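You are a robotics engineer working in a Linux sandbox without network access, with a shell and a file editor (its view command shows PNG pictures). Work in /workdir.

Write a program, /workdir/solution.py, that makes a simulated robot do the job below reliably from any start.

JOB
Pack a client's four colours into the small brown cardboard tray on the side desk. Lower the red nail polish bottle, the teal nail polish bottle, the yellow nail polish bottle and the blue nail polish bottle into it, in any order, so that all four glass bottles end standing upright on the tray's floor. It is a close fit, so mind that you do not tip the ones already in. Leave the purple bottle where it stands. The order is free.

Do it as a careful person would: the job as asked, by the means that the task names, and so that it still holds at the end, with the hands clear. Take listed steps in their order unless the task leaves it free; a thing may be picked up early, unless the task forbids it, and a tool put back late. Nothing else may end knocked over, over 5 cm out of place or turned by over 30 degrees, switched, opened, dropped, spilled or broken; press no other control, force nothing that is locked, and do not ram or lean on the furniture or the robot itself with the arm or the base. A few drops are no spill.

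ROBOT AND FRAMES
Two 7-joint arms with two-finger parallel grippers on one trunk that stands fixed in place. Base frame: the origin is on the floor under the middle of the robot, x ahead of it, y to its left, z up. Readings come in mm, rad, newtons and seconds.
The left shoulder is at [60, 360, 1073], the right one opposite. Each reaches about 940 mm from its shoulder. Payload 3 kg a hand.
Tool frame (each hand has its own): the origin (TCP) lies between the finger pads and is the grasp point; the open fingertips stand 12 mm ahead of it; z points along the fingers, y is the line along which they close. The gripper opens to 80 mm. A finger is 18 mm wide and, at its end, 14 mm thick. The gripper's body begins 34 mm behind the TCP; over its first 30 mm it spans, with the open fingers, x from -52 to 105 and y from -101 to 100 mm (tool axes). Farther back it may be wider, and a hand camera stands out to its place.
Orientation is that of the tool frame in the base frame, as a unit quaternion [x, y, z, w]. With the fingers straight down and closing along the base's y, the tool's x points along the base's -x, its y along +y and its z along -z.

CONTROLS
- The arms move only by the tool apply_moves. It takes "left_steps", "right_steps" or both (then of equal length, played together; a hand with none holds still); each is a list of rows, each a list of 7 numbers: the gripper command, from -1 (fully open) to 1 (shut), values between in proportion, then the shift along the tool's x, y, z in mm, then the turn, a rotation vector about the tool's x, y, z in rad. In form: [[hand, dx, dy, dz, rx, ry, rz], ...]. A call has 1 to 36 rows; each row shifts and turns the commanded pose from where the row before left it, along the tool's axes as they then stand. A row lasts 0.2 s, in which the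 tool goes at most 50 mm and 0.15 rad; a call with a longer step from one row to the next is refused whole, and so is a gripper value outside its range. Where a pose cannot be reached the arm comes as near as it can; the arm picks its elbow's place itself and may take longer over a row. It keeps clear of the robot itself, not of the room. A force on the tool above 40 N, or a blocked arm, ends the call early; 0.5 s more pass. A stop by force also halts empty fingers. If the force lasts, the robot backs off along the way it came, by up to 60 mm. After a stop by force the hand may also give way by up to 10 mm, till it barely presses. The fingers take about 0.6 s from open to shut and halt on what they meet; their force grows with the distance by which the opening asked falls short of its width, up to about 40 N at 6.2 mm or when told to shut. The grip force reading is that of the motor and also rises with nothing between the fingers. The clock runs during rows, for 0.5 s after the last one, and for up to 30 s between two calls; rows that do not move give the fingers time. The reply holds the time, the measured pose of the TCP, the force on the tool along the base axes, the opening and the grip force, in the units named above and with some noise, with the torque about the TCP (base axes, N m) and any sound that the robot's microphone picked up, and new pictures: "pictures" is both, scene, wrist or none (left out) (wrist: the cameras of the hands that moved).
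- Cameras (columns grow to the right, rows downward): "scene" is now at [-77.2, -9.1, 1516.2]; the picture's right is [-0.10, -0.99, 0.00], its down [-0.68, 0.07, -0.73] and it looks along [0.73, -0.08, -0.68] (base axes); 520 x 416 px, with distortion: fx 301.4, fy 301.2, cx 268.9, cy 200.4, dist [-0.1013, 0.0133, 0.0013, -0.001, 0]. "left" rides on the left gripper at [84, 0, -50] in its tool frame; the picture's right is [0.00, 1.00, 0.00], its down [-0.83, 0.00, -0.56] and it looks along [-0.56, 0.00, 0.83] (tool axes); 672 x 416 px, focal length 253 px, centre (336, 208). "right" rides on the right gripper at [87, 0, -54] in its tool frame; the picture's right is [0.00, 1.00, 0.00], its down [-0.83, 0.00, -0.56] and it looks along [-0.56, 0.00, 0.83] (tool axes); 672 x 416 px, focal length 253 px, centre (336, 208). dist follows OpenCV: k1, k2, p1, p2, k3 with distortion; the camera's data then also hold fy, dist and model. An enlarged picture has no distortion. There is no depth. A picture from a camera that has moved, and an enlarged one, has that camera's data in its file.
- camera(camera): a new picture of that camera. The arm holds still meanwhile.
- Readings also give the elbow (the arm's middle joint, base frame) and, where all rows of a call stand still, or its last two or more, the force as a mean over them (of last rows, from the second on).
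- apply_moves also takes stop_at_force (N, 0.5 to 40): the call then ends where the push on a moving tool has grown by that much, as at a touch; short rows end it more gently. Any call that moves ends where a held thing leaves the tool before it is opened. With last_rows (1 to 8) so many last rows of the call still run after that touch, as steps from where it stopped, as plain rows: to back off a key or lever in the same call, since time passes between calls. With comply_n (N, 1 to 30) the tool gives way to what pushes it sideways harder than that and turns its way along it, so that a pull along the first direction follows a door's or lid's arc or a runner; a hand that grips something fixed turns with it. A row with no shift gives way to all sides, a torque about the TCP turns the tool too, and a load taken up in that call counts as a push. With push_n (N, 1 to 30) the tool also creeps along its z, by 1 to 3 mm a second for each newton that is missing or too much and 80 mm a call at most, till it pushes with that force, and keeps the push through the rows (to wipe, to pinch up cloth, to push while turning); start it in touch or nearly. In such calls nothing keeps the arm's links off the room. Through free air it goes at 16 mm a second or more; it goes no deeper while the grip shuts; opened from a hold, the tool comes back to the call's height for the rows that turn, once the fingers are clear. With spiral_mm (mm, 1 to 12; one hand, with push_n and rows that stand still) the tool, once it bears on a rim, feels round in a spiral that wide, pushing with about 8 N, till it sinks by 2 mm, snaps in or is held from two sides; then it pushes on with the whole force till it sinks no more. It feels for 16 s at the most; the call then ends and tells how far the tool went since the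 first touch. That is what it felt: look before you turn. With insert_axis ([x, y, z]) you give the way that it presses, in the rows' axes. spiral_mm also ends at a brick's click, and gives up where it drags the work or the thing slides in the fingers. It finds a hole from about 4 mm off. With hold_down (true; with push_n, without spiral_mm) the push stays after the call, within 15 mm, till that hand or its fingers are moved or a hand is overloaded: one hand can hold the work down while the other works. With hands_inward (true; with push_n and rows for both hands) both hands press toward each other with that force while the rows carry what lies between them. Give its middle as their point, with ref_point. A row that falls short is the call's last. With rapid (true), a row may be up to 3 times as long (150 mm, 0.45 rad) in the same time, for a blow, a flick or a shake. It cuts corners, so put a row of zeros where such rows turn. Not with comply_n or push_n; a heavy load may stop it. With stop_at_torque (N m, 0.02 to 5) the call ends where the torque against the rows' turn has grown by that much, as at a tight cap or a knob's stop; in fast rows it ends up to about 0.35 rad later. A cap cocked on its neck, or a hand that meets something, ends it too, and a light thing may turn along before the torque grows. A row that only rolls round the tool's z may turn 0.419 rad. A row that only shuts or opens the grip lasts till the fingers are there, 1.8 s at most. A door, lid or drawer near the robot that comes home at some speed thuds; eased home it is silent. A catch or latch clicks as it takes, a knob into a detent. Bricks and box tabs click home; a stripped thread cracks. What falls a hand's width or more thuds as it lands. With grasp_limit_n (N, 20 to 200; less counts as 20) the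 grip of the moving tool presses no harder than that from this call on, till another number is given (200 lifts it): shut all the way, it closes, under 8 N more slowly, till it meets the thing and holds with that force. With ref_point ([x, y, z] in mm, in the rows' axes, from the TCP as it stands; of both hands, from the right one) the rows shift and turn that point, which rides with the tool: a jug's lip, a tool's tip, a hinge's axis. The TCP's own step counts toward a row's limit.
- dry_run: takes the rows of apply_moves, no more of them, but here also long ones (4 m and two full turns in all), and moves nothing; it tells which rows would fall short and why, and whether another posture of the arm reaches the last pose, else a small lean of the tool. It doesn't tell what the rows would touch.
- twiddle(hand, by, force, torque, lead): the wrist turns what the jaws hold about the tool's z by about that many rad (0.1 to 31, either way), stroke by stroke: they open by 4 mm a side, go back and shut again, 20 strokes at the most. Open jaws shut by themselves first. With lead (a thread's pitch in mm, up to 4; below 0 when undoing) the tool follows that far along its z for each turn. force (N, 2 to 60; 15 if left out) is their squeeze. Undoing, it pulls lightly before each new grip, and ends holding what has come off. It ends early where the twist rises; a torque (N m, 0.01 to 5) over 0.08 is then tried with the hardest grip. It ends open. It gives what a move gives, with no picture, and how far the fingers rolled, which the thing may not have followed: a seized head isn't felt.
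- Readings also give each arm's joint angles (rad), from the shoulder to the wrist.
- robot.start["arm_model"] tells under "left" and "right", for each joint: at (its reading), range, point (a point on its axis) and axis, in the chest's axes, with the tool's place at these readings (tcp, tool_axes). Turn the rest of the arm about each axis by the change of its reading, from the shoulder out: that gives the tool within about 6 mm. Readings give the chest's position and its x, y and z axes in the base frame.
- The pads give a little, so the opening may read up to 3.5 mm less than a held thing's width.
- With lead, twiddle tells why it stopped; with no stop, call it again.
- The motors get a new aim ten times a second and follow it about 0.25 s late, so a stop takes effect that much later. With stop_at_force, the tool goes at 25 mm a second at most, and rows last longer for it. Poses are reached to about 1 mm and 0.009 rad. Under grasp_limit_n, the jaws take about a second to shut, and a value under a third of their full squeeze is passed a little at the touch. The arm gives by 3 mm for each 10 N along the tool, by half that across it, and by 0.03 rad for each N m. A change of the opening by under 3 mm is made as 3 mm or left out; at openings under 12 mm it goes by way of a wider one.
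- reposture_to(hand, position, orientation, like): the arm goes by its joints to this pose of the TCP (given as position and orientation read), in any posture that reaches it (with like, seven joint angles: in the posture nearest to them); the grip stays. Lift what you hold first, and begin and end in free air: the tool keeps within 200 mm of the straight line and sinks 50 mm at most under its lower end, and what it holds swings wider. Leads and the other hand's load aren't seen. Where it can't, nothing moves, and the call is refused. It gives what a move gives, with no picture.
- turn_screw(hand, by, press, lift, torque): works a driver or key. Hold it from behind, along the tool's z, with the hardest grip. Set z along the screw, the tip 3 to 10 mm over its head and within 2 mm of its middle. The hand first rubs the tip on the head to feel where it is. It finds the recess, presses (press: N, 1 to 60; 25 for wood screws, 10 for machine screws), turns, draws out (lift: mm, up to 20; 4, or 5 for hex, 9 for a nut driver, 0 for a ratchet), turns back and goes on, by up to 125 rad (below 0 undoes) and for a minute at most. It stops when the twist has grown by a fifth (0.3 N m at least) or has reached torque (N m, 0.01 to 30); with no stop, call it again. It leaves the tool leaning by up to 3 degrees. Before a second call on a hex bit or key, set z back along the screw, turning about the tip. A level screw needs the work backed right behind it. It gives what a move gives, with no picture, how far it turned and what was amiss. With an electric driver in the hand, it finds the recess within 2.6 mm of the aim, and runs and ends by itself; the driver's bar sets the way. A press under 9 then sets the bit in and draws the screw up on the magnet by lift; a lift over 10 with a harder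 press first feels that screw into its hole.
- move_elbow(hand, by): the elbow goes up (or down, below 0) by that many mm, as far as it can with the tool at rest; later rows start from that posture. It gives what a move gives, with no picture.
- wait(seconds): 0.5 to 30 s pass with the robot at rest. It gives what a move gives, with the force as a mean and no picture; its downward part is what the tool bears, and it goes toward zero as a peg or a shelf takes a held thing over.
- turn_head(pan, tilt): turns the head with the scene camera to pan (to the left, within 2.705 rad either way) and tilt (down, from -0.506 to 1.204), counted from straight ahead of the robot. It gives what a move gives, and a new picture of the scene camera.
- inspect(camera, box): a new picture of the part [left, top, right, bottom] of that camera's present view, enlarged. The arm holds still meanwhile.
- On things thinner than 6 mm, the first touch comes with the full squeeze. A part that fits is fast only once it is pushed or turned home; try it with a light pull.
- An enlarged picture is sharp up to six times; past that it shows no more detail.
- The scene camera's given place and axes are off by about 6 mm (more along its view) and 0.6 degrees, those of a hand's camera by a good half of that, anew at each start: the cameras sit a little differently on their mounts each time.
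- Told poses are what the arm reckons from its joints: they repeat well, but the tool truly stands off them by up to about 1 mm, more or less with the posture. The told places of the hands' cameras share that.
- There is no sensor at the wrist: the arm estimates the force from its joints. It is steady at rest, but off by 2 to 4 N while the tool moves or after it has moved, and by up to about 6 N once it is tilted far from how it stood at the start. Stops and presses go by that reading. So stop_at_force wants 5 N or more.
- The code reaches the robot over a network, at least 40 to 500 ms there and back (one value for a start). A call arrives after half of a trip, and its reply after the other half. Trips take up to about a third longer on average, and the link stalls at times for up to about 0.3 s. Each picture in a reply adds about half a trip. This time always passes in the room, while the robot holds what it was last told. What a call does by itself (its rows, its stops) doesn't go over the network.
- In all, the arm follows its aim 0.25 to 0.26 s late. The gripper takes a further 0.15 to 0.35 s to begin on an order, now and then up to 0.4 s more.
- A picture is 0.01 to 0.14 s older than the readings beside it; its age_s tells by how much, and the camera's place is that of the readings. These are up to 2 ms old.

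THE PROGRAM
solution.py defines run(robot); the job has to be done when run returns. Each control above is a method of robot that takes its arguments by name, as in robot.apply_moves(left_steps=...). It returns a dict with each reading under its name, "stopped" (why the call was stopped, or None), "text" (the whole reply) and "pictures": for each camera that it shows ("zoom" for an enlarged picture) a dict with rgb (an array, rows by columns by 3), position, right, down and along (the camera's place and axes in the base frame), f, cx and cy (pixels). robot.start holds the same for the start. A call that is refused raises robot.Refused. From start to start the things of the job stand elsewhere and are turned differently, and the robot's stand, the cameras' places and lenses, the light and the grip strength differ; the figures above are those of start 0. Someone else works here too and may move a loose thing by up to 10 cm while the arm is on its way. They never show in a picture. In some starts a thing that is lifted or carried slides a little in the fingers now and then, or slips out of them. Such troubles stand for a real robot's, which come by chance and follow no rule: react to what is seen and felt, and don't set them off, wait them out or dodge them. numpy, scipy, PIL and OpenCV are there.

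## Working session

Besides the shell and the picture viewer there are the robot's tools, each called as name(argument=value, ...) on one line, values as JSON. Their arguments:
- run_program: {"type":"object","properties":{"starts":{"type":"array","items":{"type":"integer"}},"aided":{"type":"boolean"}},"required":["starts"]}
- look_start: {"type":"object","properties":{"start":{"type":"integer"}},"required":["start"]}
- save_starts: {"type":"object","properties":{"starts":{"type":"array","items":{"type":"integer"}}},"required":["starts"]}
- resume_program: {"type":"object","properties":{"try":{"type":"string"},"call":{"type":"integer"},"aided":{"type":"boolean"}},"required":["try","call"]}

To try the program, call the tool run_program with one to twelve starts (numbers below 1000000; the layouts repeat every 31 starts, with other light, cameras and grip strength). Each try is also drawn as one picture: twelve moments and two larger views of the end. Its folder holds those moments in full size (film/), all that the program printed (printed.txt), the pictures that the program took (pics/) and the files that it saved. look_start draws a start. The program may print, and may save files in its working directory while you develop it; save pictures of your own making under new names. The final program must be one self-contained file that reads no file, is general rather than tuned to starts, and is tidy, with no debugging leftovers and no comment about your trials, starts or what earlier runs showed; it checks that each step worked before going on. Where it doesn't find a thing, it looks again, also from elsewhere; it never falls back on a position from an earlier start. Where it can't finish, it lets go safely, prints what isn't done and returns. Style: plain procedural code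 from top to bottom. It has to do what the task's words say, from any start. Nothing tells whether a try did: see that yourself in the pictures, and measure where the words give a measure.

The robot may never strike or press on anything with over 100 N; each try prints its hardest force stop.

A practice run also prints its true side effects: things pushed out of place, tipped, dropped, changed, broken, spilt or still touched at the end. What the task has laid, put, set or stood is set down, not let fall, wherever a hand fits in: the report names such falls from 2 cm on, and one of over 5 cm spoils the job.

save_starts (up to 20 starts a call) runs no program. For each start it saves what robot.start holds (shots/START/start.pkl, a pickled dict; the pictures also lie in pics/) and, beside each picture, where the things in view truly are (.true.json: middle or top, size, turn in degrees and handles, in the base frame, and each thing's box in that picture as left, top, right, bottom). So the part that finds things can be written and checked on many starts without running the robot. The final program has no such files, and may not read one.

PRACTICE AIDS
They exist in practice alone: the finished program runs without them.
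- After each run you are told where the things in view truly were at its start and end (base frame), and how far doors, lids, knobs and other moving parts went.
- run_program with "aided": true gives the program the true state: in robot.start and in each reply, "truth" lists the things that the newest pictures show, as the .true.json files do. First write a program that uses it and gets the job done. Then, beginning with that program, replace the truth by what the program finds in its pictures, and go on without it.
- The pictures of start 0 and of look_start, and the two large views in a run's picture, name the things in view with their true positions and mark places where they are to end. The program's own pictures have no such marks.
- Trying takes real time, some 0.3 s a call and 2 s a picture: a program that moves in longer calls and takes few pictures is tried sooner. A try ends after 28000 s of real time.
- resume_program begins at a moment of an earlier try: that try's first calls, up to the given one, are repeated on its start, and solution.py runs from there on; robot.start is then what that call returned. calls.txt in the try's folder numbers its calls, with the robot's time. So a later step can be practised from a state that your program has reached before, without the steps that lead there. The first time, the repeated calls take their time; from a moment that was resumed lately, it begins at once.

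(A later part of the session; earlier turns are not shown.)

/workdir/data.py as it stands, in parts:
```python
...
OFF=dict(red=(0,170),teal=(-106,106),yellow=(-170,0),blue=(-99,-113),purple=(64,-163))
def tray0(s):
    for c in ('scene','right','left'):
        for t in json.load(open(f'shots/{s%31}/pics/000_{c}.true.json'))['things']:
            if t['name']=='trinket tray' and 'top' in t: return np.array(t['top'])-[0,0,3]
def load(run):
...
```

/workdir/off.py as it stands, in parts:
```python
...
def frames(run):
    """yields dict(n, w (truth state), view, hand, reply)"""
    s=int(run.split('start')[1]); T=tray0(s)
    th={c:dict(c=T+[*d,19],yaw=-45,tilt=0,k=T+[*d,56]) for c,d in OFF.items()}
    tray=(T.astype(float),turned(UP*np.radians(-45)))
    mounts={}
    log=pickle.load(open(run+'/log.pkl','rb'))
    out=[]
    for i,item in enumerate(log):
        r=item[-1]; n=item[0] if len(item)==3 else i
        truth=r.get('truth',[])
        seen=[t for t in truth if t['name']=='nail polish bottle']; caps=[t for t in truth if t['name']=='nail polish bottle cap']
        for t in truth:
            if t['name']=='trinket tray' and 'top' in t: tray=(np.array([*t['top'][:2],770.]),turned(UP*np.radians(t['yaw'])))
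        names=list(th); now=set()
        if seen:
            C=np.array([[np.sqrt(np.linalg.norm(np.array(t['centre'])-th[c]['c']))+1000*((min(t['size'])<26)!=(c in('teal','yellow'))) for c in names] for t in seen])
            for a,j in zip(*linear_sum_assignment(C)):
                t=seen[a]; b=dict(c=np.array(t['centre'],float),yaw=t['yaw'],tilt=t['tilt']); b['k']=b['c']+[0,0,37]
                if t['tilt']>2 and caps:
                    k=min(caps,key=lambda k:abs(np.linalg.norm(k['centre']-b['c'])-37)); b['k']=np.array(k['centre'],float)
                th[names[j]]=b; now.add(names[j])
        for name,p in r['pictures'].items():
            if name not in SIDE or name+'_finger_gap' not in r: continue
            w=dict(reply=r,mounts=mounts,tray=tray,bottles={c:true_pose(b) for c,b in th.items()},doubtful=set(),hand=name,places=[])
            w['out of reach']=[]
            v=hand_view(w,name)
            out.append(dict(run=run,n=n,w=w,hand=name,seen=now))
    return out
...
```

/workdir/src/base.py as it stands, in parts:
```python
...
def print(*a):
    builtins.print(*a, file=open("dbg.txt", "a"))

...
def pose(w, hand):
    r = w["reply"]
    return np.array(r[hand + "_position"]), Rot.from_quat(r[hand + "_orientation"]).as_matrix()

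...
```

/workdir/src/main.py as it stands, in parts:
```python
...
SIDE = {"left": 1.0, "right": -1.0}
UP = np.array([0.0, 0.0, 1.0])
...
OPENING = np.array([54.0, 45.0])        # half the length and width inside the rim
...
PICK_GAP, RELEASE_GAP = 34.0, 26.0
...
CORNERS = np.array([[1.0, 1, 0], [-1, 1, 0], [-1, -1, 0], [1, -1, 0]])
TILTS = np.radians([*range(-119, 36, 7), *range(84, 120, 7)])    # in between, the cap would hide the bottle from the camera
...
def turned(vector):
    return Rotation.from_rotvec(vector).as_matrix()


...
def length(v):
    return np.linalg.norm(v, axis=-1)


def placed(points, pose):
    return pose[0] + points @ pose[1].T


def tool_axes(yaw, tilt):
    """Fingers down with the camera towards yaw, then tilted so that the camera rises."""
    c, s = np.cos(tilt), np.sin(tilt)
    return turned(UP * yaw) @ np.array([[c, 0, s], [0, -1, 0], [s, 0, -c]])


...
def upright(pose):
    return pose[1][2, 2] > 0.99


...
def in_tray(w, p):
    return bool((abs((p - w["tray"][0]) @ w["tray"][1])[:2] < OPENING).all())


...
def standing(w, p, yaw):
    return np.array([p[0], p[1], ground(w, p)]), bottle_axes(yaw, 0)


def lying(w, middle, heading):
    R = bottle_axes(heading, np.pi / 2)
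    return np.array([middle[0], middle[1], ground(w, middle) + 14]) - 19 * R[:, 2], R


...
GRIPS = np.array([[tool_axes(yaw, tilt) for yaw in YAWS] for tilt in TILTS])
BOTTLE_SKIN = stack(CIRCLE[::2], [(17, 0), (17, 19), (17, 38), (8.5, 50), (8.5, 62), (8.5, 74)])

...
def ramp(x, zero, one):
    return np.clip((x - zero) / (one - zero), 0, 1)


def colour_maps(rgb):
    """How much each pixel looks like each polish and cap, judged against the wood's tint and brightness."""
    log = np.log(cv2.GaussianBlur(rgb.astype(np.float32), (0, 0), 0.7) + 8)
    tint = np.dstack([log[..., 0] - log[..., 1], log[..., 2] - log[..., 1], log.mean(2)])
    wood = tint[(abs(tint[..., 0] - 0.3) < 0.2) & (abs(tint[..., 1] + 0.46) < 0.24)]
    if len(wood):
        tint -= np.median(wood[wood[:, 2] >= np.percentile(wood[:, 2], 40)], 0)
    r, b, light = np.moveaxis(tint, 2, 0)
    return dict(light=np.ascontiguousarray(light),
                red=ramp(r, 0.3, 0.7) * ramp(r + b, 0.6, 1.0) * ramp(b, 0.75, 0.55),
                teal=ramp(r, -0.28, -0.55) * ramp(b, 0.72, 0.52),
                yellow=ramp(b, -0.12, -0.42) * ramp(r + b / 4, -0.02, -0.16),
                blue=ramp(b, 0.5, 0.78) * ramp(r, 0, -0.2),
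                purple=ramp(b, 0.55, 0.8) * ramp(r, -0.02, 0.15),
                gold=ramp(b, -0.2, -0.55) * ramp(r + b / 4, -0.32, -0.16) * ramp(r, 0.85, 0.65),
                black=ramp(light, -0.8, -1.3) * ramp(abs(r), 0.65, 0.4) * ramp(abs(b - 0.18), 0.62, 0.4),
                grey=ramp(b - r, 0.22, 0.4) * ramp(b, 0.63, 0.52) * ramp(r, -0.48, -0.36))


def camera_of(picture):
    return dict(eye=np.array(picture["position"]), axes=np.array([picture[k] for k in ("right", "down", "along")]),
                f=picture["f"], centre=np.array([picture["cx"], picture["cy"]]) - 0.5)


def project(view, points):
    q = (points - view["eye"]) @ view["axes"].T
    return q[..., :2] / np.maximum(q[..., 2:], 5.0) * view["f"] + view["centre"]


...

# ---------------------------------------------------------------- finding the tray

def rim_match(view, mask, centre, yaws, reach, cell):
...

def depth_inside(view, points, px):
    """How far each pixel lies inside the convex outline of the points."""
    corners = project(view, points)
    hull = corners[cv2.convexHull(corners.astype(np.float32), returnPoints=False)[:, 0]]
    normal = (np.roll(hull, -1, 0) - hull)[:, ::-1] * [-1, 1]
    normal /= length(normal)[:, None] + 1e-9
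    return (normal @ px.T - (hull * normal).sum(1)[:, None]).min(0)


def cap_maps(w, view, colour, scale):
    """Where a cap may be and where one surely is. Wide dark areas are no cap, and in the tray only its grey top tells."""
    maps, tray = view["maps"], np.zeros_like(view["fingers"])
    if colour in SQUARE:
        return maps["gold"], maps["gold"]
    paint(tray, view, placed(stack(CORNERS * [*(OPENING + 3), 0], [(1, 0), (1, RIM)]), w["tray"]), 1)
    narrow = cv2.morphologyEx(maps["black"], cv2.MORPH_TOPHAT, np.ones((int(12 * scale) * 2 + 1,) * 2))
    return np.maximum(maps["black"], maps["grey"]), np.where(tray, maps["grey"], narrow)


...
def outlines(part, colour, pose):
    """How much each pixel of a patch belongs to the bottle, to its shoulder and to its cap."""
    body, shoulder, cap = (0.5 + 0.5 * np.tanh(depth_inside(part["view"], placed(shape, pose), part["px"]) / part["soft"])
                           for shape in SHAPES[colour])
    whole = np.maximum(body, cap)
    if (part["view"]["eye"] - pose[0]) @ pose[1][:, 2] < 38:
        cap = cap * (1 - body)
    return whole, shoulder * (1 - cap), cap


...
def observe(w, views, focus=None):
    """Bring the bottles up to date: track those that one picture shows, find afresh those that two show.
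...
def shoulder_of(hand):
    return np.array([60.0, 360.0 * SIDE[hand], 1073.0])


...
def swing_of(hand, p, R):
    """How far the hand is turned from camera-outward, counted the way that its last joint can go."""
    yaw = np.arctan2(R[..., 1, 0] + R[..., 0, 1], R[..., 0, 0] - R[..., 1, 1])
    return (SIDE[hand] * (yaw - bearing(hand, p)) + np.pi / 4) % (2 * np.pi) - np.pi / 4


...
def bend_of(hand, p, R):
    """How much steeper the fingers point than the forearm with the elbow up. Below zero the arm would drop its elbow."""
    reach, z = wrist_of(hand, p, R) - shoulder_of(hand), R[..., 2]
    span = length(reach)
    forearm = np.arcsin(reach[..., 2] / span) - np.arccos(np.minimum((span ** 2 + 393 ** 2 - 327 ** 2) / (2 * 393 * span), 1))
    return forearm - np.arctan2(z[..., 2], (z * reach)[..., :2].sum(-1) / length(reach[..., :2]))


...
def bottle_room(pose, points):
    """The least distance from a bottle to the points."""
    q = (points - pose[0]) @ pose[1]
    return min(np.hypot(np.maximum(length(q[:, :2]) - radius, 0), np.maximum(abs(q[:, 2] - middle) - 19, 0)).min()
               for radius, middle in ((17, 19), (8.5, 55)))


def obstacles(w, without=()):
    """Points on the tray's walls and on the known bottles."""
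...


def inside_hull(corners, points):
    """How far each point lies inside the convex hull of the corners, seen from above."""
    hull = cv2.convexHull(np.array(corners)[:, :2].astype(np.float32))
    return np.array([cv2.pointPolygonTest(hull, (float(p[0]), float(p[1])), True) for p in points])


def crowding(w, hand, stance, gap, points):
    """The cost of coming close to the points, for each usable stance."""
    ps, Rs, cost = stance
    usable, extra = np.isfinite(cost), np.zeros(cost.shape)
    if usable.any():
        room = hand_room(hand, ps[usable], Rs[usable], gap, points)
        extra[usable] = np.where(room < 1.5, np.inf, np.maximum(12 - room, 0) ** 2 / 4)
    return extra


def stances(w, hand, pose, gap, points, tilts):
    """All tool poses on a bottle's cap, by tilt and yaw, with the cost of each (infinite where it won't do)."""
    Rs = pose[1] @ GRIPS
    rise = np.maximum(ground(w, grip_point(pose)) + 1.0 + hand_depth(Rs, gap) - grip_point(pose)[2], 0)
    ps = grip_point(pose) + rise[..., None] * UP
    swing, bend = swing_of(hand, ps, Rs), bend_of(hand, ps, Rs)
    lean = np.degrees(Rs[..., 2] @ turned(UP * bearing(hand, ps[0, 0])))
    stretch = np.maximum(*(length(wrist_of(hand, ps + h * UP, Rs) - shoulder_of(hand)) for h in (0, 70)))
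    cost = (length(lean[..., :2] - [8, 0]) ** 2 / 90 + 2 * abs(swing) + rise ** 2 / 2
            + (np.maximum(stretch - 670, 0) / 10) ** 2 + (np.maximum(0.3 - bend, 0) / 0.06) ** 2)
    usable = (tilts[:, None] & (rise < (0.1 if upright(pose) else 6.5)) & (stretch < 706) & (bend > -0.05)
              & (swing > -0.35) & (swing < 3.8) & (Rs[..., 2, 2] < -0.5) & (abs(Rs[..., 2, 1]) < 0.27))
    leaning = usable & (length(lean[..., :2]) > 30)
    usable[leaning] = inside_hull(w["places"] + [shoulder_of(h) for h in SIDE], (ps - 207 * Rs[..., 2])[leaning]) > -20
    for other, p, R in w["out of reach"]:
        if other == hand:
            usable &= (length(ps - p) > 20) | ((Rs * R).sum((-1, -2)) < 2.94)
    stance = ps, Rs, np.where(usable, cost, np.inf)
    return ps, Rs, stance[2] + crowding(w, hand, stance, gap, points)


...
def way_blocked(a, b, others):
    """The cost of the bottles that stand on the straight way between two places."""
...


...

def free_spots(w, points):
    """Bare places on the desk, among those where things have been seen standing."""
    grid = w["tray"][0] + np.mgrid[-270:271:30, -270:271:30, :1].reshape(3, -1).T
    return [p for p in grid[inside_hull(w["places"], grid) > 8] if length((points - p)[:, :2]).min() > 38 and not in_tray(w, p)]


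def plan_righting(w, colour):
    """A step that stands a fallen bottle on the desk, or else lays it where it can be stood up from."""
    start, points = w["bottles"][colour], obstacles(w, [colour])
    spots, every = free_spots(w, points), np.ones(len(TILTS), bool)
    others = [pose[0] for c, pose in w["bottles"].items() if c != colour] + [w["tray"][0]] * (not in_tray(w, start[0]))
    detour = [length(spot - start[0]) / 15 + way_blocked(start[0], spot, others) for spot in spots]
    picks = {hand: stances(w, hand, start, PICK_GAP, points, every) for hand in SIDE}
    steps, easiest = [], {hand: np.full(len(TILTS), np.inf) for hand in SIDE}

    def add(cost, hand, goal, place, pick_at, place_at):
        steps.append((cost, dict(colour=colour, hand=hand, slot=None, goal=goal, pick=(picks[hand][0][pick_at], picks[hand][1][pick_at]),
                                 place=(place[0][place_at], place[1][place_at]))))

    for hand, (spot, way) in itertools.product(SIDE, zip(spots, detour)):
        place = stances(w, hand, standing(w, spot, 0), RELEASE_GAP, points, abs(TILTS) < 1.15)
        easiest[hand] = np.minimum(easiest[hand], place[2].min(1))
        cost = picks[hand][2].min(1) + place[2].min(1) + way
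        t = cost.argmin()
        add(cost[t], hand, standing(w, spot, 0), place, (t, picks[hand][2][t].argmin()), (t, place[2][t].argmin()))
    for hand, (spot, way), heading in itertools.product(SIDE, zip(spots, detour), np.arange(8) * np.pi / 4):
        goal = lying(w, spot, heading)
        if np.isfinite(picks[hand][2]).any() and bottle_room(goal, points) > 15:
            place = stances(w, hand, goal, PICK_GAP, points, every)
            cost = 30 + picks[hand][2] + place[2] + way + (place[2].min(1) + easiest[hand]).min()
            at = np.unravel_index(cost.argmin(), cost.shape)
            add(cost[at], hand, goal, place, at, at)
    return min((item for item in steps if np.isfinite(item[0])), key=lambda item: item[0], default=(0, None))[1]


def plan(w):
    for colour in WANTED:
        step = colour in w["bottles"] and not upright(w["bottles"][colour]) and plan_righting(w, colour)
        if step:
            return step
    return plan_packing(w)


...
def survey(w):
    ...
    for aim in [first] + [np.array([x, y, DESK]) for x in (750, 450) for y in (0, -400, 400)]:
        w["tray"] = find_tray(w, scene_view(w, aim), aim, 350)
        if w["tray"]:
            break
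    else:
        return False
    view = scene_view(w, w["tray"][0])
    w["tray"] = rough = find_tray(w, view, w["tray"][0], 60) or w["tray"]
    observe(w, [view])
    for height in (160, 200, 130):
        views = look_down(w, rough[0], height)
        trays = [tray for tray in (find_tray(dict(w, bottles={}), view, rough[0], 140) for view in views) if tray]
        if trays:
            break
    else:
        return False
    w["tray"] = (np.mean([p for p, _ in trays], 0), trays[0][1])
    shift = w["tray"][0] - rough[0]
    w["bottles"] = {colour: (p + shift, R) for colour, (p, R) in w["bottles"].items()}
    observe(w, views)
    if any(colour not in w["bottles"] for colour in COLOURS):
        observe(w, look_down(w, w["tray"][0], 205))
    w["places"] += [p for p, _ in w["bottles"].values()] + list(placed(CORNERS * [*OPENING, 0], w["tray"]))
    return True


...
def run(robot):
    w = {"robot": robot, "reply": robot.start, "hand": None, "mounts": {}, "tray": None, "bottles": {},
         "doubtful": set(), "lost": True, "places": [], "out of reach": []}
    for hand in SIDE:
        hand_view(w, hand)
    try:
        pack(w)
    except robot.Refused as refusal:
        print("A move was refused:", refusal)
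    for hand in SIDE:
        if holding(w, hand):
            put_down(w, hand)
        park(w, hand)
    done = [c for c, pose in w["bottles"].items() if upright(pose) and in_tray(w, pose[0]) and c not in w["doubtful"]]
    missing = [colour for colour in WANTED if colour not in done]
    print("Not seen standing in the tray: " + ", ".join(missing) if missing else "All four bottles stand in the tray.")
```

View /workdir/v/a.png

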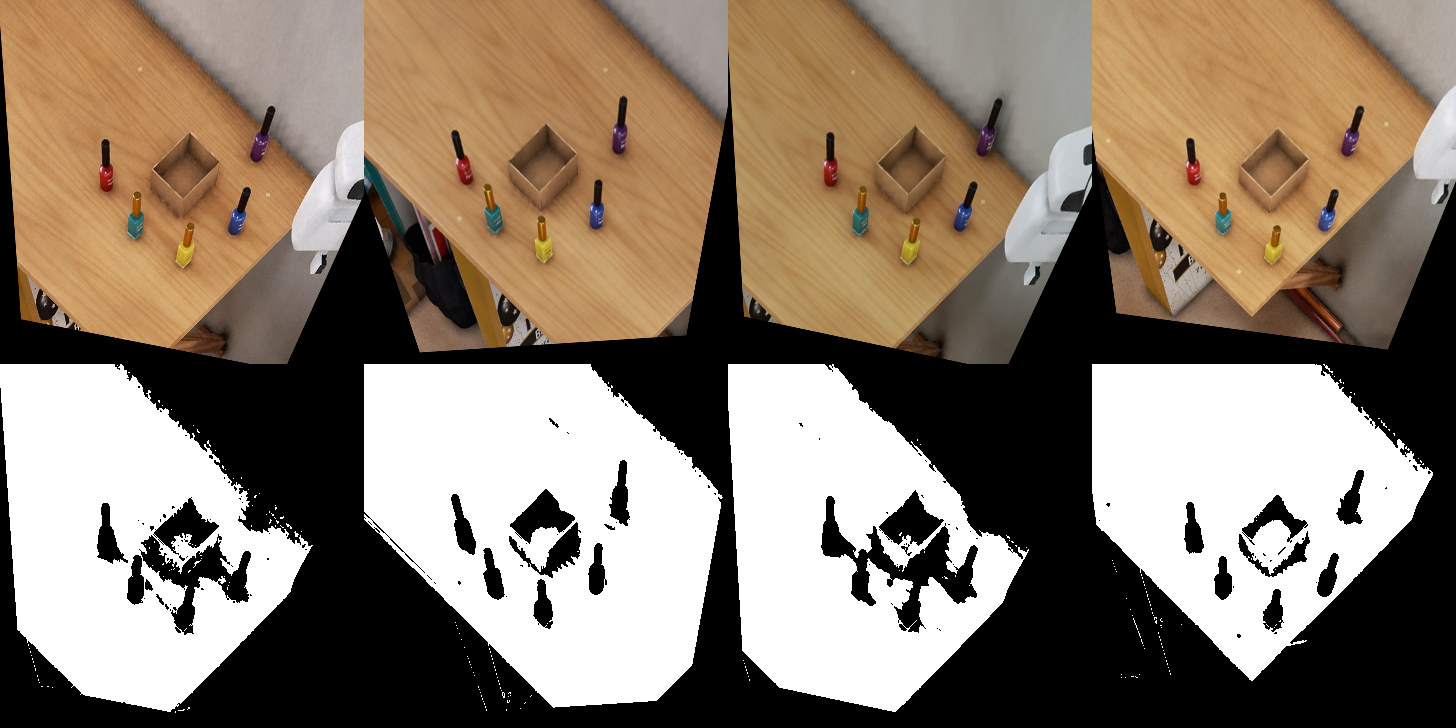

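```bash
cd /workdir && python3 - <<'EOF'
s=open('src/main.py').read()
def rep(a,b):
    global s
    assert s.count(a)==1,(s.count(a),a)
    s=s.replace(a,b)
def cut(a,b): return s[s.index(a):s.index(b)]
rep(cut('def depth_inside(','def cap_maps('),'')
rep(cut('def inside_hull(','def crowding('),'')
rep('''def tool_axes(yaw, tilt):''','''def inside_hull(corners, points):
    """How far each point lies inside the convex hull of the corners, by their first two coordinates."""
    corners = np.array(corners)[:, :2]
    hull = corners[cv2.convexHull(corners.astype(np.float32), returnPoints=False)[:, 0]]
    normal = (np.roll(hull, -1, 0) - hull)[:, ::-1] * [-1, 1]
    normal /= length(normal)[:, None] + 1e-9
    return (normal @ points[:, :2].T - (hull * normal).sum(1)[:, None]).min(0)


def tool_axes(yaw, tilt):''')
rep('depth_inside(part["view"], placed(shape, pose), part["px"])','inside_hull(project(part["view"], placed(shape, pose)), part["px"])')
rep('''    return dict(light=np.ascontiguousarray(light),
''','''    return dict(light=np.ascontiguousarray(light),
                wood=ramp(abs(r), 0.14, 0.06) * ramp(abs(b), 0.16, 0.08) * ramp(abs(light), 0.55, 0.35),
''')
rep('''# ---------------------------------------------------------------- finding the tray
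''','''# ---------------------------------------------------------------- finding the desk and the tray

def desk_outline(view, centre):
    """The corners of the stretch of wood around a point on the desk."""
    grid = centre + np.mgrid[-360:361:4, -360:361:4, :1].T[0]
    wood = map_coordinates(view["maps"]["wood"], project(view, grid).T[::-1], order=0).T > 0.5
    count, labels = cv2.connectedComponents(cv2.morphologyEx(wood.astype(np.uint8), cv2.MORPH_OPEN, np.ones((5, 5))))
    if count < 2:
        return []
    points = grid[labels == 1 + np.bincount(labels.ravel())[1:].argmax()]
    return list(points[cv2.convexHull(points[:, :2].astype(np.float32), returnPoints=False)[:, 0]])

''')
rep('''    leaning = usable & (length(lean[..., :2]) > 30)
    usable[leaning] = inside_hull(w["places"] + [shoulder_of(h) for h in SIDE], (ps - 207 * Rs[..., 2])[leaning]) > -20
''','''    outline = (ps[usable][:, None] + HAND_OUTLINE @ Rs[usable].transpose(0, 2, 1)).reshape(-1, 3)
    beyond = -inside_hull(w["desk"] + [shoulder_of(h) for h in SIDE], outline).reshape(-1, len(HAND_OUTLINE)).min(1)
    cost[usable] += np.where(beyond > (70 if upright(pose) else 15), np.inf, np.maximum(beyond + 15, 0) ** 2 / 20)
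''')
rep('''    """All tool poses on a bottle's cap, by tilt and yaw, with the cost of each (infinite where it won't do)."""''',
'''    """All tool poses on a bottle's cap, by tilt and yaw, with the cost of each (infinite where it won't do).

    The hand is to stay over the desk or between it and the robot, where no wall can be."""''')
rep('(stretch < 706)','(stretch < 712)')
rep('''BOTTLE_SKIN = ''','''HAND_OUTLINE = np.vstack([CORNERS * [52, 101, 0] - 70 * UP, CORNERS * [50, 50, 0] - 230 * UP, [[106, 0, -70]]])
BOTTLE_SKIN = ''')
rep(cut('def free_spots(','def plan(w)'),'''def free_spots(w, points):
    """Bare places on the desk, well in from its edges and in easy reach."""
    grid = w["tray"][0] + np.mgrid[-320:321:40, -320:321:40, :1].reshape(3, -1).T
    return [p for p in grid[inside_hull(w["desk"], grid) > 65] if length((points - p)[:, :2]).min() > 45
            and not in_tray(w, p) and min(length((p - shoulder_of(hand))[:2]) for hand in SIDE) < 760]


def plan_righting(w, colour):
    """A step that stands a fallen bottle on the desk, or else lays it where it can be stood up from."""
    start, points, every = w["bottles"][colour], obstacles(w, [colour]), np.ones(len(TILTS), bool)
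    others = [pose[0] for c, pose in w["bottles"].items() if c != colour] + [w["tray"][0]] * (not in_tray(w, start[0]))
    picks = {hand: stances(w, hand, start, PICK_GAP, points, every) for hand in SIDE}
    steps, sites = [], []

    def add(cost, hand, goal, place, pick_at, place_at):
        steps.append((cost, dict(colour=colour, hand=hand, slot=None, goal=goal, pick=(picks[hand][0][pick_at], picks[hand][1][pick_at]),
                                 place=(place[0][place_at], place[1][place_at]))))

    for spot, hand in itertools.product(free_spots(w, points), SIDE):
        goal, way = standing(w, spot, 0), length(spot - start[0]) / 15 + way_blocked(start[0], spot, others)
        place = stances(w, hand, goal, RELEASE_GAP, points, abs(TILTS) < 0.9)
        cost = picks[hand][2].min(1) + place[2].min(1) + way
        t = cost.argmin()
        add(cost[t], hand, goal, place, (t, picks[hand][2][t].argmin()), (t, place[2][t].argmin()))
        sites.append((place[2][TILTS < -0.8].min() + way, spot, hand))
    for (onward, spot, second), heading in itertools.product(sorted(sites, key=lambda site: site[0])[:16], np.arange(12) * np.pi / 6):
        goal = lying(w, spot, heading)
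        onward += stances(w, second, goal, PICK_GAP, points, abs(TILTS + 0.85) < 0.05)[2].min()
        for hand in SIDE:
            if np.isfinite(onward + picks[hand][2].min()) and bottle_room(goal, points) > 15:
                place = stances(w, hand, goal, PICK_GAP, points, np.isfinite(picks[hand][2]).any(1))
                cost = 30 + picks[hand][2] + place[2] + onward
                at = np.unravel_index(cost.argmin(), cost.shape)
                add(cost[at], hand, goal, place, at, at)
    return min((item for item in steps if np.isfinite(item[0])), key=lambda item: item[0], default=(0, None))[1]


''')
rep('''    observe(w, [view])
    for height in''','''    observe(w, [view])
    w["desk"] = desk_outline(view, rough[0]) + [p for p, _ in w["bottles"].values()] + list(placed(100 * CORNERS, rough))
    for height in''')
rep('''    w["places"] += [p for p, _ in w["bottles"].values()] + list(placed(CORNERS * [*OPENING, 0], w["tray"]))
''','')
rep('"places": []','"desk": []')
open('src/main.py','w').write(s)
EOF
sed -i 's/places=\[\]/desk=[]/' off.py
cat > tp.py <<'EOF'
from off import *
import time
from multiprocessing import Pool
RUN={1:'runs/010_start1',2:'runs/010_start2',8:'runs/010_start8',4:'runs/009_start4',6:'runs/010_start6'}
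def world(s):
    T=tray0(s).astype(float); tray=(T,turned(UP*np.radians(-45)))
    w=dict(tray=tray,bottles={},hand=None); w['out of reach']=[]
    for k,d in OFF.items(): w['bottles'][k]=standing(w,T+[*d,0],-np.pi/4)
    pic=[r for n,k,r in pickle.load(open(RUN[s]+'/log.pkl','rb')) if n==6][0]['pictures']['zoom']
    v=dict(camera_of(pic),maps=colour_maps(pic['rgb']))
    w['desk']=desk_outline(v,T)+[p for p,_ in w['bottles'].values()]+list(placed(100*CORNERS,tray))
    return w
def job(a):
    s,c=a; w0=world(s); T=w0['tray'][0]; out=[]
    for hd in range(0,360,45):
        w=dict(w0,bottles=dict(w0['bottles']))
        w['bottles'][c]=lying(w,w['bottles'][c][0]+(T-w['bottles'][c][0])*.1,np.radians(hd)); t=time.time(); txt=''
        for i in range(8):
            if upright(w['bottles'][c]): break
            st=plan(w)
            if not st: txt+=' NONE'; break
            h=st['hand']
            if st['colour']!=c: txt+=' ['+st['colour']+']'
            else: txt+=f" | {h[0]} "+' '.join(f"sw{np.degrees(swing_of(h,*st[k])):.0f} l{np.degrees(np.arccos(-st[k][1][2,2])):.0f} b{bend_of(h,*st[k]):.2f}" for k in('pick','place'))+f" {np.round(st['goal'][0][:2]-T[:2]).astype(int)}"
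            w['bottles'][st['colour']]=st['goal']
        out.append(f"{s} {c} {hd} {txt} {time.time()-t:.1f}s")
    return '\n'.join(out)
if __name__=='__main__':
    for r in Pool(2).map(job,[(s,c) for s in (8,2,4) for c in ('blue','red')]): print(r)
EOF
export OMP_NUM_THREADS=1 OPENBLAS_NUM_THREADS=1; python3 tp.py
```

```text
8 blue 0  | r sw5 l1 b0.98 sw199 l1 b0.60 [-221    0] | l sw48 l41 b0.30 sw124 l49 b0.36 [-240   40] 5.7s
8 blue 45  | r sw143 l1 b0.96 sw25 l1 b0.56 [-261   40] | l sw49 l41 b0.19 sw124 l49 b0.36 [-240   40] 5.6s
8 blue 90  | r sw99 l8 b0.89 sw25 l8 b0.73 [-261   40] | l sw49 l41 b0.19 sw124 l49 b0.36 [-240   40] 5.7s
8 blue 135  | r sw53 l1 b0.87 sw25 l1 b0.56 [-261   40] | l sw49 l41 b0.19 sw124 l49 b0.36 [-240   40] 5.7s
8 blue 180  | r sw5 l18 b1.22 sw-1 l18 b1.19 [-184  170] | l sw68 l41 b0.54 sw123 l49 b0.36 [-160  160] 5.5s
8 blue 225  | r sw139 l8 b1.00 sw199 l8 b0.78 [-221    0] | l sw48 l41 b0.30 sw124 l49 b0.36 [-240   40] 5.6s
8 blue 270  | r sw92 l15 b0.94 sw199 l15 b0.95 [-221    0] | l sw48 l41 b0.30 sw124 l49 b0.36 [-240   40] 5.6s
8 blue 315  | r sw48 l1 b0.95 sw199 l1 b0.60 [-221    0] | l sw48 l41 b0.30 sw124 l49 b0.36 [-240   40] 5.7s
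8 red 0  [teal] [yellow] [blue] NONE 10.1s
8 red 45  | r sw159 l29 b0.76 sw67 l29 b1.42 [-144  230] | r sw67 l41 b0.62 sw124 l49 b0.36 [-160  240] 4.2s
8 red 90  [teal] [yellow] [blue] NONE 12.2s
8 red 135  [teal] | l sw-18 l41 b0.22 sw132 l49 b0.38 [-80 120] 5.7s
8 red 180  [teal] | l sw29 l41 b0.31 sw132 l49 b0.38 [-80 120] 5.7s
8 red 225  | r sw157 l6 b1.10 sw215 l6 b1.09 [-61 280] | r sw35 l41 b0.25 sw133 l49 b0.39 [-80 280] 5.2s
8 red 270  [teal] [yellow] [blue] NONE 12.8s
8 red 315  [teal] [yellow] [blue] NONE 14.5s
2 blue 0  | r sw24 l8 b1.00 sw202 l8 b1.17 [ -61 -160] | l sw35 l41 b0.26 sw134 l49 b0.39 [ -80 -160] 6.0s
2 blue 45  | r sw161 l8 b0.99 sw22 l8 b1.17 [ -61 -160] | l sw35 l41 b0.26 sw134 l49 b0.39 [ -80 -160] 5.5s
2 blue 90  | r sw118 l8 b1.05 sw22 l8 b1.17 [ -61 -160] | l sw35 l41 b0.26 sw134 l49 b0.39 [ -80 -160] 4.8s
2 blue 135  | r sw73 l1 b1.07 sw22 l1 b0.98 [ -61 -160] | l sw35 l41 b0.26 sw134 l49 b0.39 [ -80 -160] 4.5s
2 blue 180  | r sw25 l18 b1.30 sw21 l18 b1.28 [ -61 -160] | l sw35 l41 b0.26 sw134 l49 b0.39 [ -80 -160] 5.0s
2 blue 225  | l sw78 l41 b1.06 sw134 l49 b0.39 [ -80 -160] 3.0s
2 blue 270  | r sw113 l6 b0.98 sw202 l6 b0.79 [ -61 -160] | l sw35 l41 b0.26 sw134 l49 b0.39 [ -80 -160] 5.8s
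2 blue 315  | r sw68 l1 b1.14 sw202 l1 b0.98 [ -61 -160] | l sw35 l41 b0.26 sw134 l49 b0.39 [ -80 -160] 6.0s
2 red 0  | l sw190 l8 b1.14 sw7 l8 b1.09 [-184 -130] | r sw61 l41 b0.32 sw118 l49 b0.34 [-200 -120] 6.8s
2 red 45  | l sw53 l15 b1.02 sw187 l15 b1.29 [-184 -130] | r sw61 l41 b0.32 sw118 l49 b0.34 [-200 -120] 5.9s
2 red 90  | l sw98 l6 b1.17 sw187 l6 b0.70 [-184 -130] | r sw61 l41 b0.32 sw118 l49 b0.34 [-200 -120] 5.7s
2 red 135  | l sw144 l10 b1.32 sw189 l10 b0.80 [-224 -130] | r sw63 l41 b0.30 sw118 l49 b0.34 [-200 -120] 5.6s
2 red 180  | l sw11 l1 b1.10 sw7 l1 b0.89 [-184 -130] | r sw61 l41 b0.32 sw118 l49 b0.34 [-200 -120] 5.7s
2 red 225  | l sw58 l1 b1.15 sw7 l1 b0.89 [-184 -130] | r sw61 l41 b0.32 sw118 l49 b0.34 [-200 -120] 5.6s
2 red 270  [blue] [teal] | l sw103 l8 b1.20 sw16 l8 b1.01 [-101  120] | r sw42 l48 b0.27 sw180 l42 b0.23 [-120  120] 12.6s
2 red 315  | l sw147 l8 b1.15 sw7 l8 b1.09 [-184 -130] | r sw61 l41 b0.32 sw118 l49 b0.34 [-200 -120] 4.9s
4 blue 0  | r sw196 l1 b0.64 sw13 l1 b0.71 [  19 -120] | l sw46 l48 b0.33 sw204 l42 b0.30 [   0 -120] 3.0s
4 blue 45  | r sw154 l1 b0.64 sw13 l1 b0.71 [  19 -120] | l sw46 l48 b0.33 sw204 l42 b0.30 [   0 -120] 3.0s
4 blue 90  | r sw111 l8 b0.56 sw13 l8 b0.89 [  19 -120] | l sw46 l48 b0.33 sw204 l42 b0.30 [   0 -120] 2.9s
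4 blue 135  | r sw65 l1 b0.58 sw13 l1 b0.71 [  19 -120] | l sw46 l48 b0.33 sw204 l42 b0.30 [   0 -120] 3.0s
4 blue 180  | r sw197 l18 b0.87 sw192 l18 b1.04 [  19 -120] | l sw46 l48 b0.33 sw204 l42 b0.30 [   0 -120] 3.0s
4 blue 225  | r sw150 l6 b0.40 sw193 l6 b0.52 [  19 -120] | l sw46 l48 b0.33 sw204 l42 b0.30 [   0 -120] 2.9s
4 blue 270  | r sw103 l6 b0.55 sw193 l6 b0.52 [  19 -120] | l sw46 l48 b0.33 sw204 l42 b0.30 [   0 -120] 2.9s
4 blue 315  | r sw58 l1 b0.62 sw193 l1 b0.71 [  19 -120] | l sw46 l48 b0.33 sw204 l42 b0.30 [   0 -120] 3.0s
4 red 0  | l sw206 l1 b0.95 sw21 l1 b0.84 [ 59 240] | r sw40 l41 b0.27 sw136 l49 b0.39 [ 80 240] 4.1s
4 red 45  | r sw170 l1 b1.11 sw41 l1 b1.11 [ 19 240] | r sw41 l41 b0.22 sw138 l49 b0.26 [ 40 240] 4.5s
4 red 90  | r sw127 l1 b1.07 sw41 l1 b1.11 [ 19 240] | r sw41 l41 b0.22 sw138 l49 b0.26 [ 40 240] 4.6s
4 red 135  | l sw-19 l10 b0.93 sw21 l10 b0.75 [ 59 240] | r sw40 l41 b0.27 sw136 l49 b0.39 [ 80 240] 4.5s
4 red 180  | l sw29 l1 b0.84 sw21 l1 b0.84 [ 59 240] | r sw40 l41 b0.27 sw136 l49 b0.39 [ 80 240] 4.6s
4 red 225  | l sw76 l1 b0.87 sw21 l1 b0.84 [ 59 240] | r sw40 l41 b0.27 sw136 l49 b0.39 [ 80 240] 4.4s
4 red 270  | l sw121 l10 b1.18 sw21 l10 b0.95 [ 59 240] | r sw40 l41 b0.27 sw136 l49 b0.39 [ 80 240] 5.1s
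4 red 315  | l sw164 l1 b0.95 sw21 l1 b0.84 [ 59 240] | r sw40 l41 b0.27 sw136 l49 b0.39 [ 80 240] 5.1s
```

```bash
cd /workdir && python3 -c "import sys; sys.path.insert(0,'src'); import main" && grep -n '"places"' src/main.py; cat src/main.py src/dev.py > solution.py; wc -l solution.py
```

```text
1058 solution.py
```

run_program(starts=[1,8], aided=true)

```text
start 1: the program ran to its end; ended at 701 s after 233 calls; force stops 0; side effects: desk polish tipped; picture: runs/011_start1/film.png
truly, at the start (base frame, mm): nail polish bottle middle [802.0, 5.0, 789.0], turned -45.0 degrees; trinket tray top [802.0, -165.0, 773.0], turned -47.0 degrees; nail polish bottle middle [696.0, -59.0, 789.0], turned -45.0 degrees; nail polish bottle middle [632.0, -165.0, 789.0], turned -45.0 degrees; nail polish bottle middle [703.0, -278.0, 789.0], turned -45.0 degrees; nail polish bottle cap middle [632.0, -165.0, 826.0], turned -45.0 degrees; nail polish bottle cap middle [703.0, -278.0, 826.0], turned -45.0 degrees; nail polish bottle cap middle [696.0, -59.0, 826.0], turned -45.0 degrees; nail polish bottle cap middle [802.0, 5.0, 826.0], turned -45.0 degrees; nail art chest first left drawer middle [425.0, -666.0, 907.0], slid to 0.0 (shut 0.0, open 92.0); nail art chest second left drawer middle [425.0, -666.0, 858.0], slid to 0.0 (shut 0.0, open 92.0); nail art chest third left drawer middle [425.0, -666.0, 809.0], slid to 0.0 (shut 0.0, open 92.0); nail art chest fourth left drawer middle [425.0, -666.0, 760.0], slid to -0.0 (shut 0.0, open 92.0); trinket tray middle [802.0, -165.0, 788.0], turned -45.0 degrees
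truly, at the end (base frame, mm): nail polish bottle middle [837.0, -168.0, 792.0], turned -60.0 degrees; trinket tray top [802.0, -165.0, 773.0], turned -47.0 degrees; nail polish bottle middle [799.0, -131.0, 792.0], turned -47.0 degrees; nail polish bottle middle [593.0, -188.0, 782.0], turned -40.0 degrees; nail polish bottle middle [703.0, -278.0, 789.0], turned -45.0 degrees; nail polish bottle cap middle [569.0, -217.0, 782.0], turned -40.0 degrees; nail art chest first left drawer middle [425.0, -666.0, 907.0], slid to 0.0 (shut 0.0, open 92.0); nail art chest second left drawer middle [425.0, -666.0, 858.0], slid to 0.0 (shut 0.0, open 92.0); nail polish bottle cap middle [703.0, -278.0, 826.0], turned -45.0 degrees; nail art chest third left drawer middle [425.0, -666.0, 809.0], slid to 0.0 (shut 0.0, open 92.0); nail art chest first centre drawer middle [355.0, -736.0, 907.0], slid to 0.0 (shut 0.0, open 92.0); nail art chest fourth left drawer middle [425.0, -666.0, 760.0], slid to -0.0 (shut 0.0, open 92.0); nail art chest second centre drawer middle [355.0, -736.0, 858.0], slid to 0.0 (shut 0.0, open 92.0); nail art chest middle [361.0, -742.0, 840.0], turned -135.0 degrees; nail art chest third centre drawer middle [355.0, -736.0, 809.0], slid to 0.0 (shut 0.0, open 92.0)
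truly, parts that move: nail art chest first left drawer slides from 0 (shut) to 92 (open) mm: 0 at the start, 0 to 0 on the way, 0 at the end; nail art chest second left drawer slides from 0 (shut) to 92 (open) mm: 0 at the start, 0 to 0 on the way, 0 at the end; nail art chest third left drawer slides from 0 (shut) to 92 (open) mm: 0 at the start, 0 to 0 on the way, 0 at the end; nail art chest fourth left drawer slides from 0 (shut) to 92 (open) mm: -0 at the start, -0 to -0 on the way, -0 at the end; nail art chest second centre drawer slides from 0 (shut) to 92 (open) mm: 0 at the start, 0 to 0 on the way, 0 at the end; nail art chest third centre drawer slides from 0 (shut) to 92 (open) mm: 0 at the start, 0 to 0 on the way, 0 at the end; nail art chest first centre drawer slides from 0 (shut) to 92 (open) mm: 0 at the start, 0 to 0 on the way, 0 at the end
The yellow bottle slipped out of the fingers.
Not seen standing in the tray: yellow, blue

start 8: the program ran to its end; ended at 186 s after 76 calls; force stops 0; side effects: none; picture: runs/011_start8/film.png
truly, at the start (base frame, mm): nail polish bottle middle [827.0, -20.0, 789.0], turned -45.0 degrees; trinket tray top [827.0, -190.0, 773.0], turned -47.0 degrees; nail polish bottle middle [721.0, -84.0, 789.0], turned -45.0 degrees; nail polish bottle middle [657.0, -190.0, 789.0], turned -45.0 degrees; nail polish bottle middle [728.0, -303.0, 789.0], turned -45.0 degrees; nail polish bottle cap middle [657.0, -190.0, 826.0], turned -45.0 degrees; nail polish bottle cap middle [728.0, -303.0, 826.0], turned -45.0 degrees; nail art chest first left drawer middle [425.0, -666.0, 907.0], slid to 0.0 (shut 0.0, open 92.0); nail polish bottle cap middle [721.0, -84.0, 826.0], turned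 -45.0 degrees; star charm middle [420.0, -640.0, 847.0], turned -48.0 degrees; nail art chest second left drawer middle [425.0, -666.0, 858.0], slid to 0.0 (shut 0.0, open 92.0); nail polish bottle cap middle [827.0, -20.0, 826.0], turned -45.0 degrees; nail art chest third left drawer middle [425.0, -666.0, 809.0], slid to 0.0 (shut 0.0, open 92.0); nail art chest first centre drawer middle [355.0, -736.0, 907.0], slid to 0.0 (shut 0.0, open 92.0); nail art chest fourth left drawer middle [425.0, -666.0, 760.0], slid to -0.0 (shut 0.0, open 92.0)
truly, at the end (base frame, mm): nail polish bottle middle [861.0, -193.0, 792.0], turned -60.0 degrees; trinket tray top [827.0, -190.0, 773.0], turned -47.0 degrees; nail polish bottle middle [821.0, -155.0, 792.0], turned -45.0 degrees; nail polish bottle middle [793.0, -185.0, 792.0], turned -45.0 degrees; nail polish bottle middle [830.0, -223.0, 792.0], turned -40.0 degrees; nail art chest first left drawer middle [425.0, -666.0, 907.0], slid to 0.0 (shut 0.0, open 92.0); nail art chest second left drawer middle [425.0, -666.0, 858.0], slid to 0.0 (shut 0.0, open 92.0); nail art chest third left drawer middle [425.0, -666.0, 809.0], slid to 0.0 (shut 0.0, open 92.0); nail art chest first centre drawer middle [355.0, -736.0, 907.0], slid to 0.0 (shut 0.0, open 92.0); nail art chest fourth left drawer middle [425.0, -666.0, 760.0], slid to -0.0 (shut 0.0, open 92.0); nail art chest second centre drawer middle [355.0, -736.0, 858.0], slid to 0.0 (shut 0.0, open 92.0); nail art chest middle [361.0, -742.0, 840.0], turned -135.0 degrees; nail art chest third centre drawer middle [355.0, -736.0, 809.0], slid to 0.0 (shut 0.0, open 92.0)
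truly, parts that move: nail art chest first left drawer slides from 0 (shut) to 92 (open) mm: 0 at the start, 0 to 0 on the way, 0 at the end; nail art chest second left drawer slides from 0 (shut) to 92 (open) mm: 0 at the start, 0 to 0 on the way, 0 at the end; nail art chest third left drawer slides from 0 (shut) to 92 (open) mm: 0 at the start, 0 to 0 on the way, 0 at the end; nail art chest first centre drawer slides from 0 (shut) to 92 (open) mm: 0 at the start, 0 to 0 on the way, 0 at the end; nail art chest fourth left drawer slides from 0 (shut) to 92 (open) mm: -0 at the start, -0 to -0 on the way, -0 at the end; nail art chest second centre drawer slides from 0 (shut) to 92 (open) mm: 0 at the start, 0 to 0 on the way, 0 at the end; nail art chest third centre drawer slides from 0 (shut) to 92 (open) mm: 0 at the start, 0 to 0 on the way, 0 at the end
The red bottle slipped out of the fingers.
The yellow bottle slipped out of the fingers.
All four bottles stand in the tray.
```

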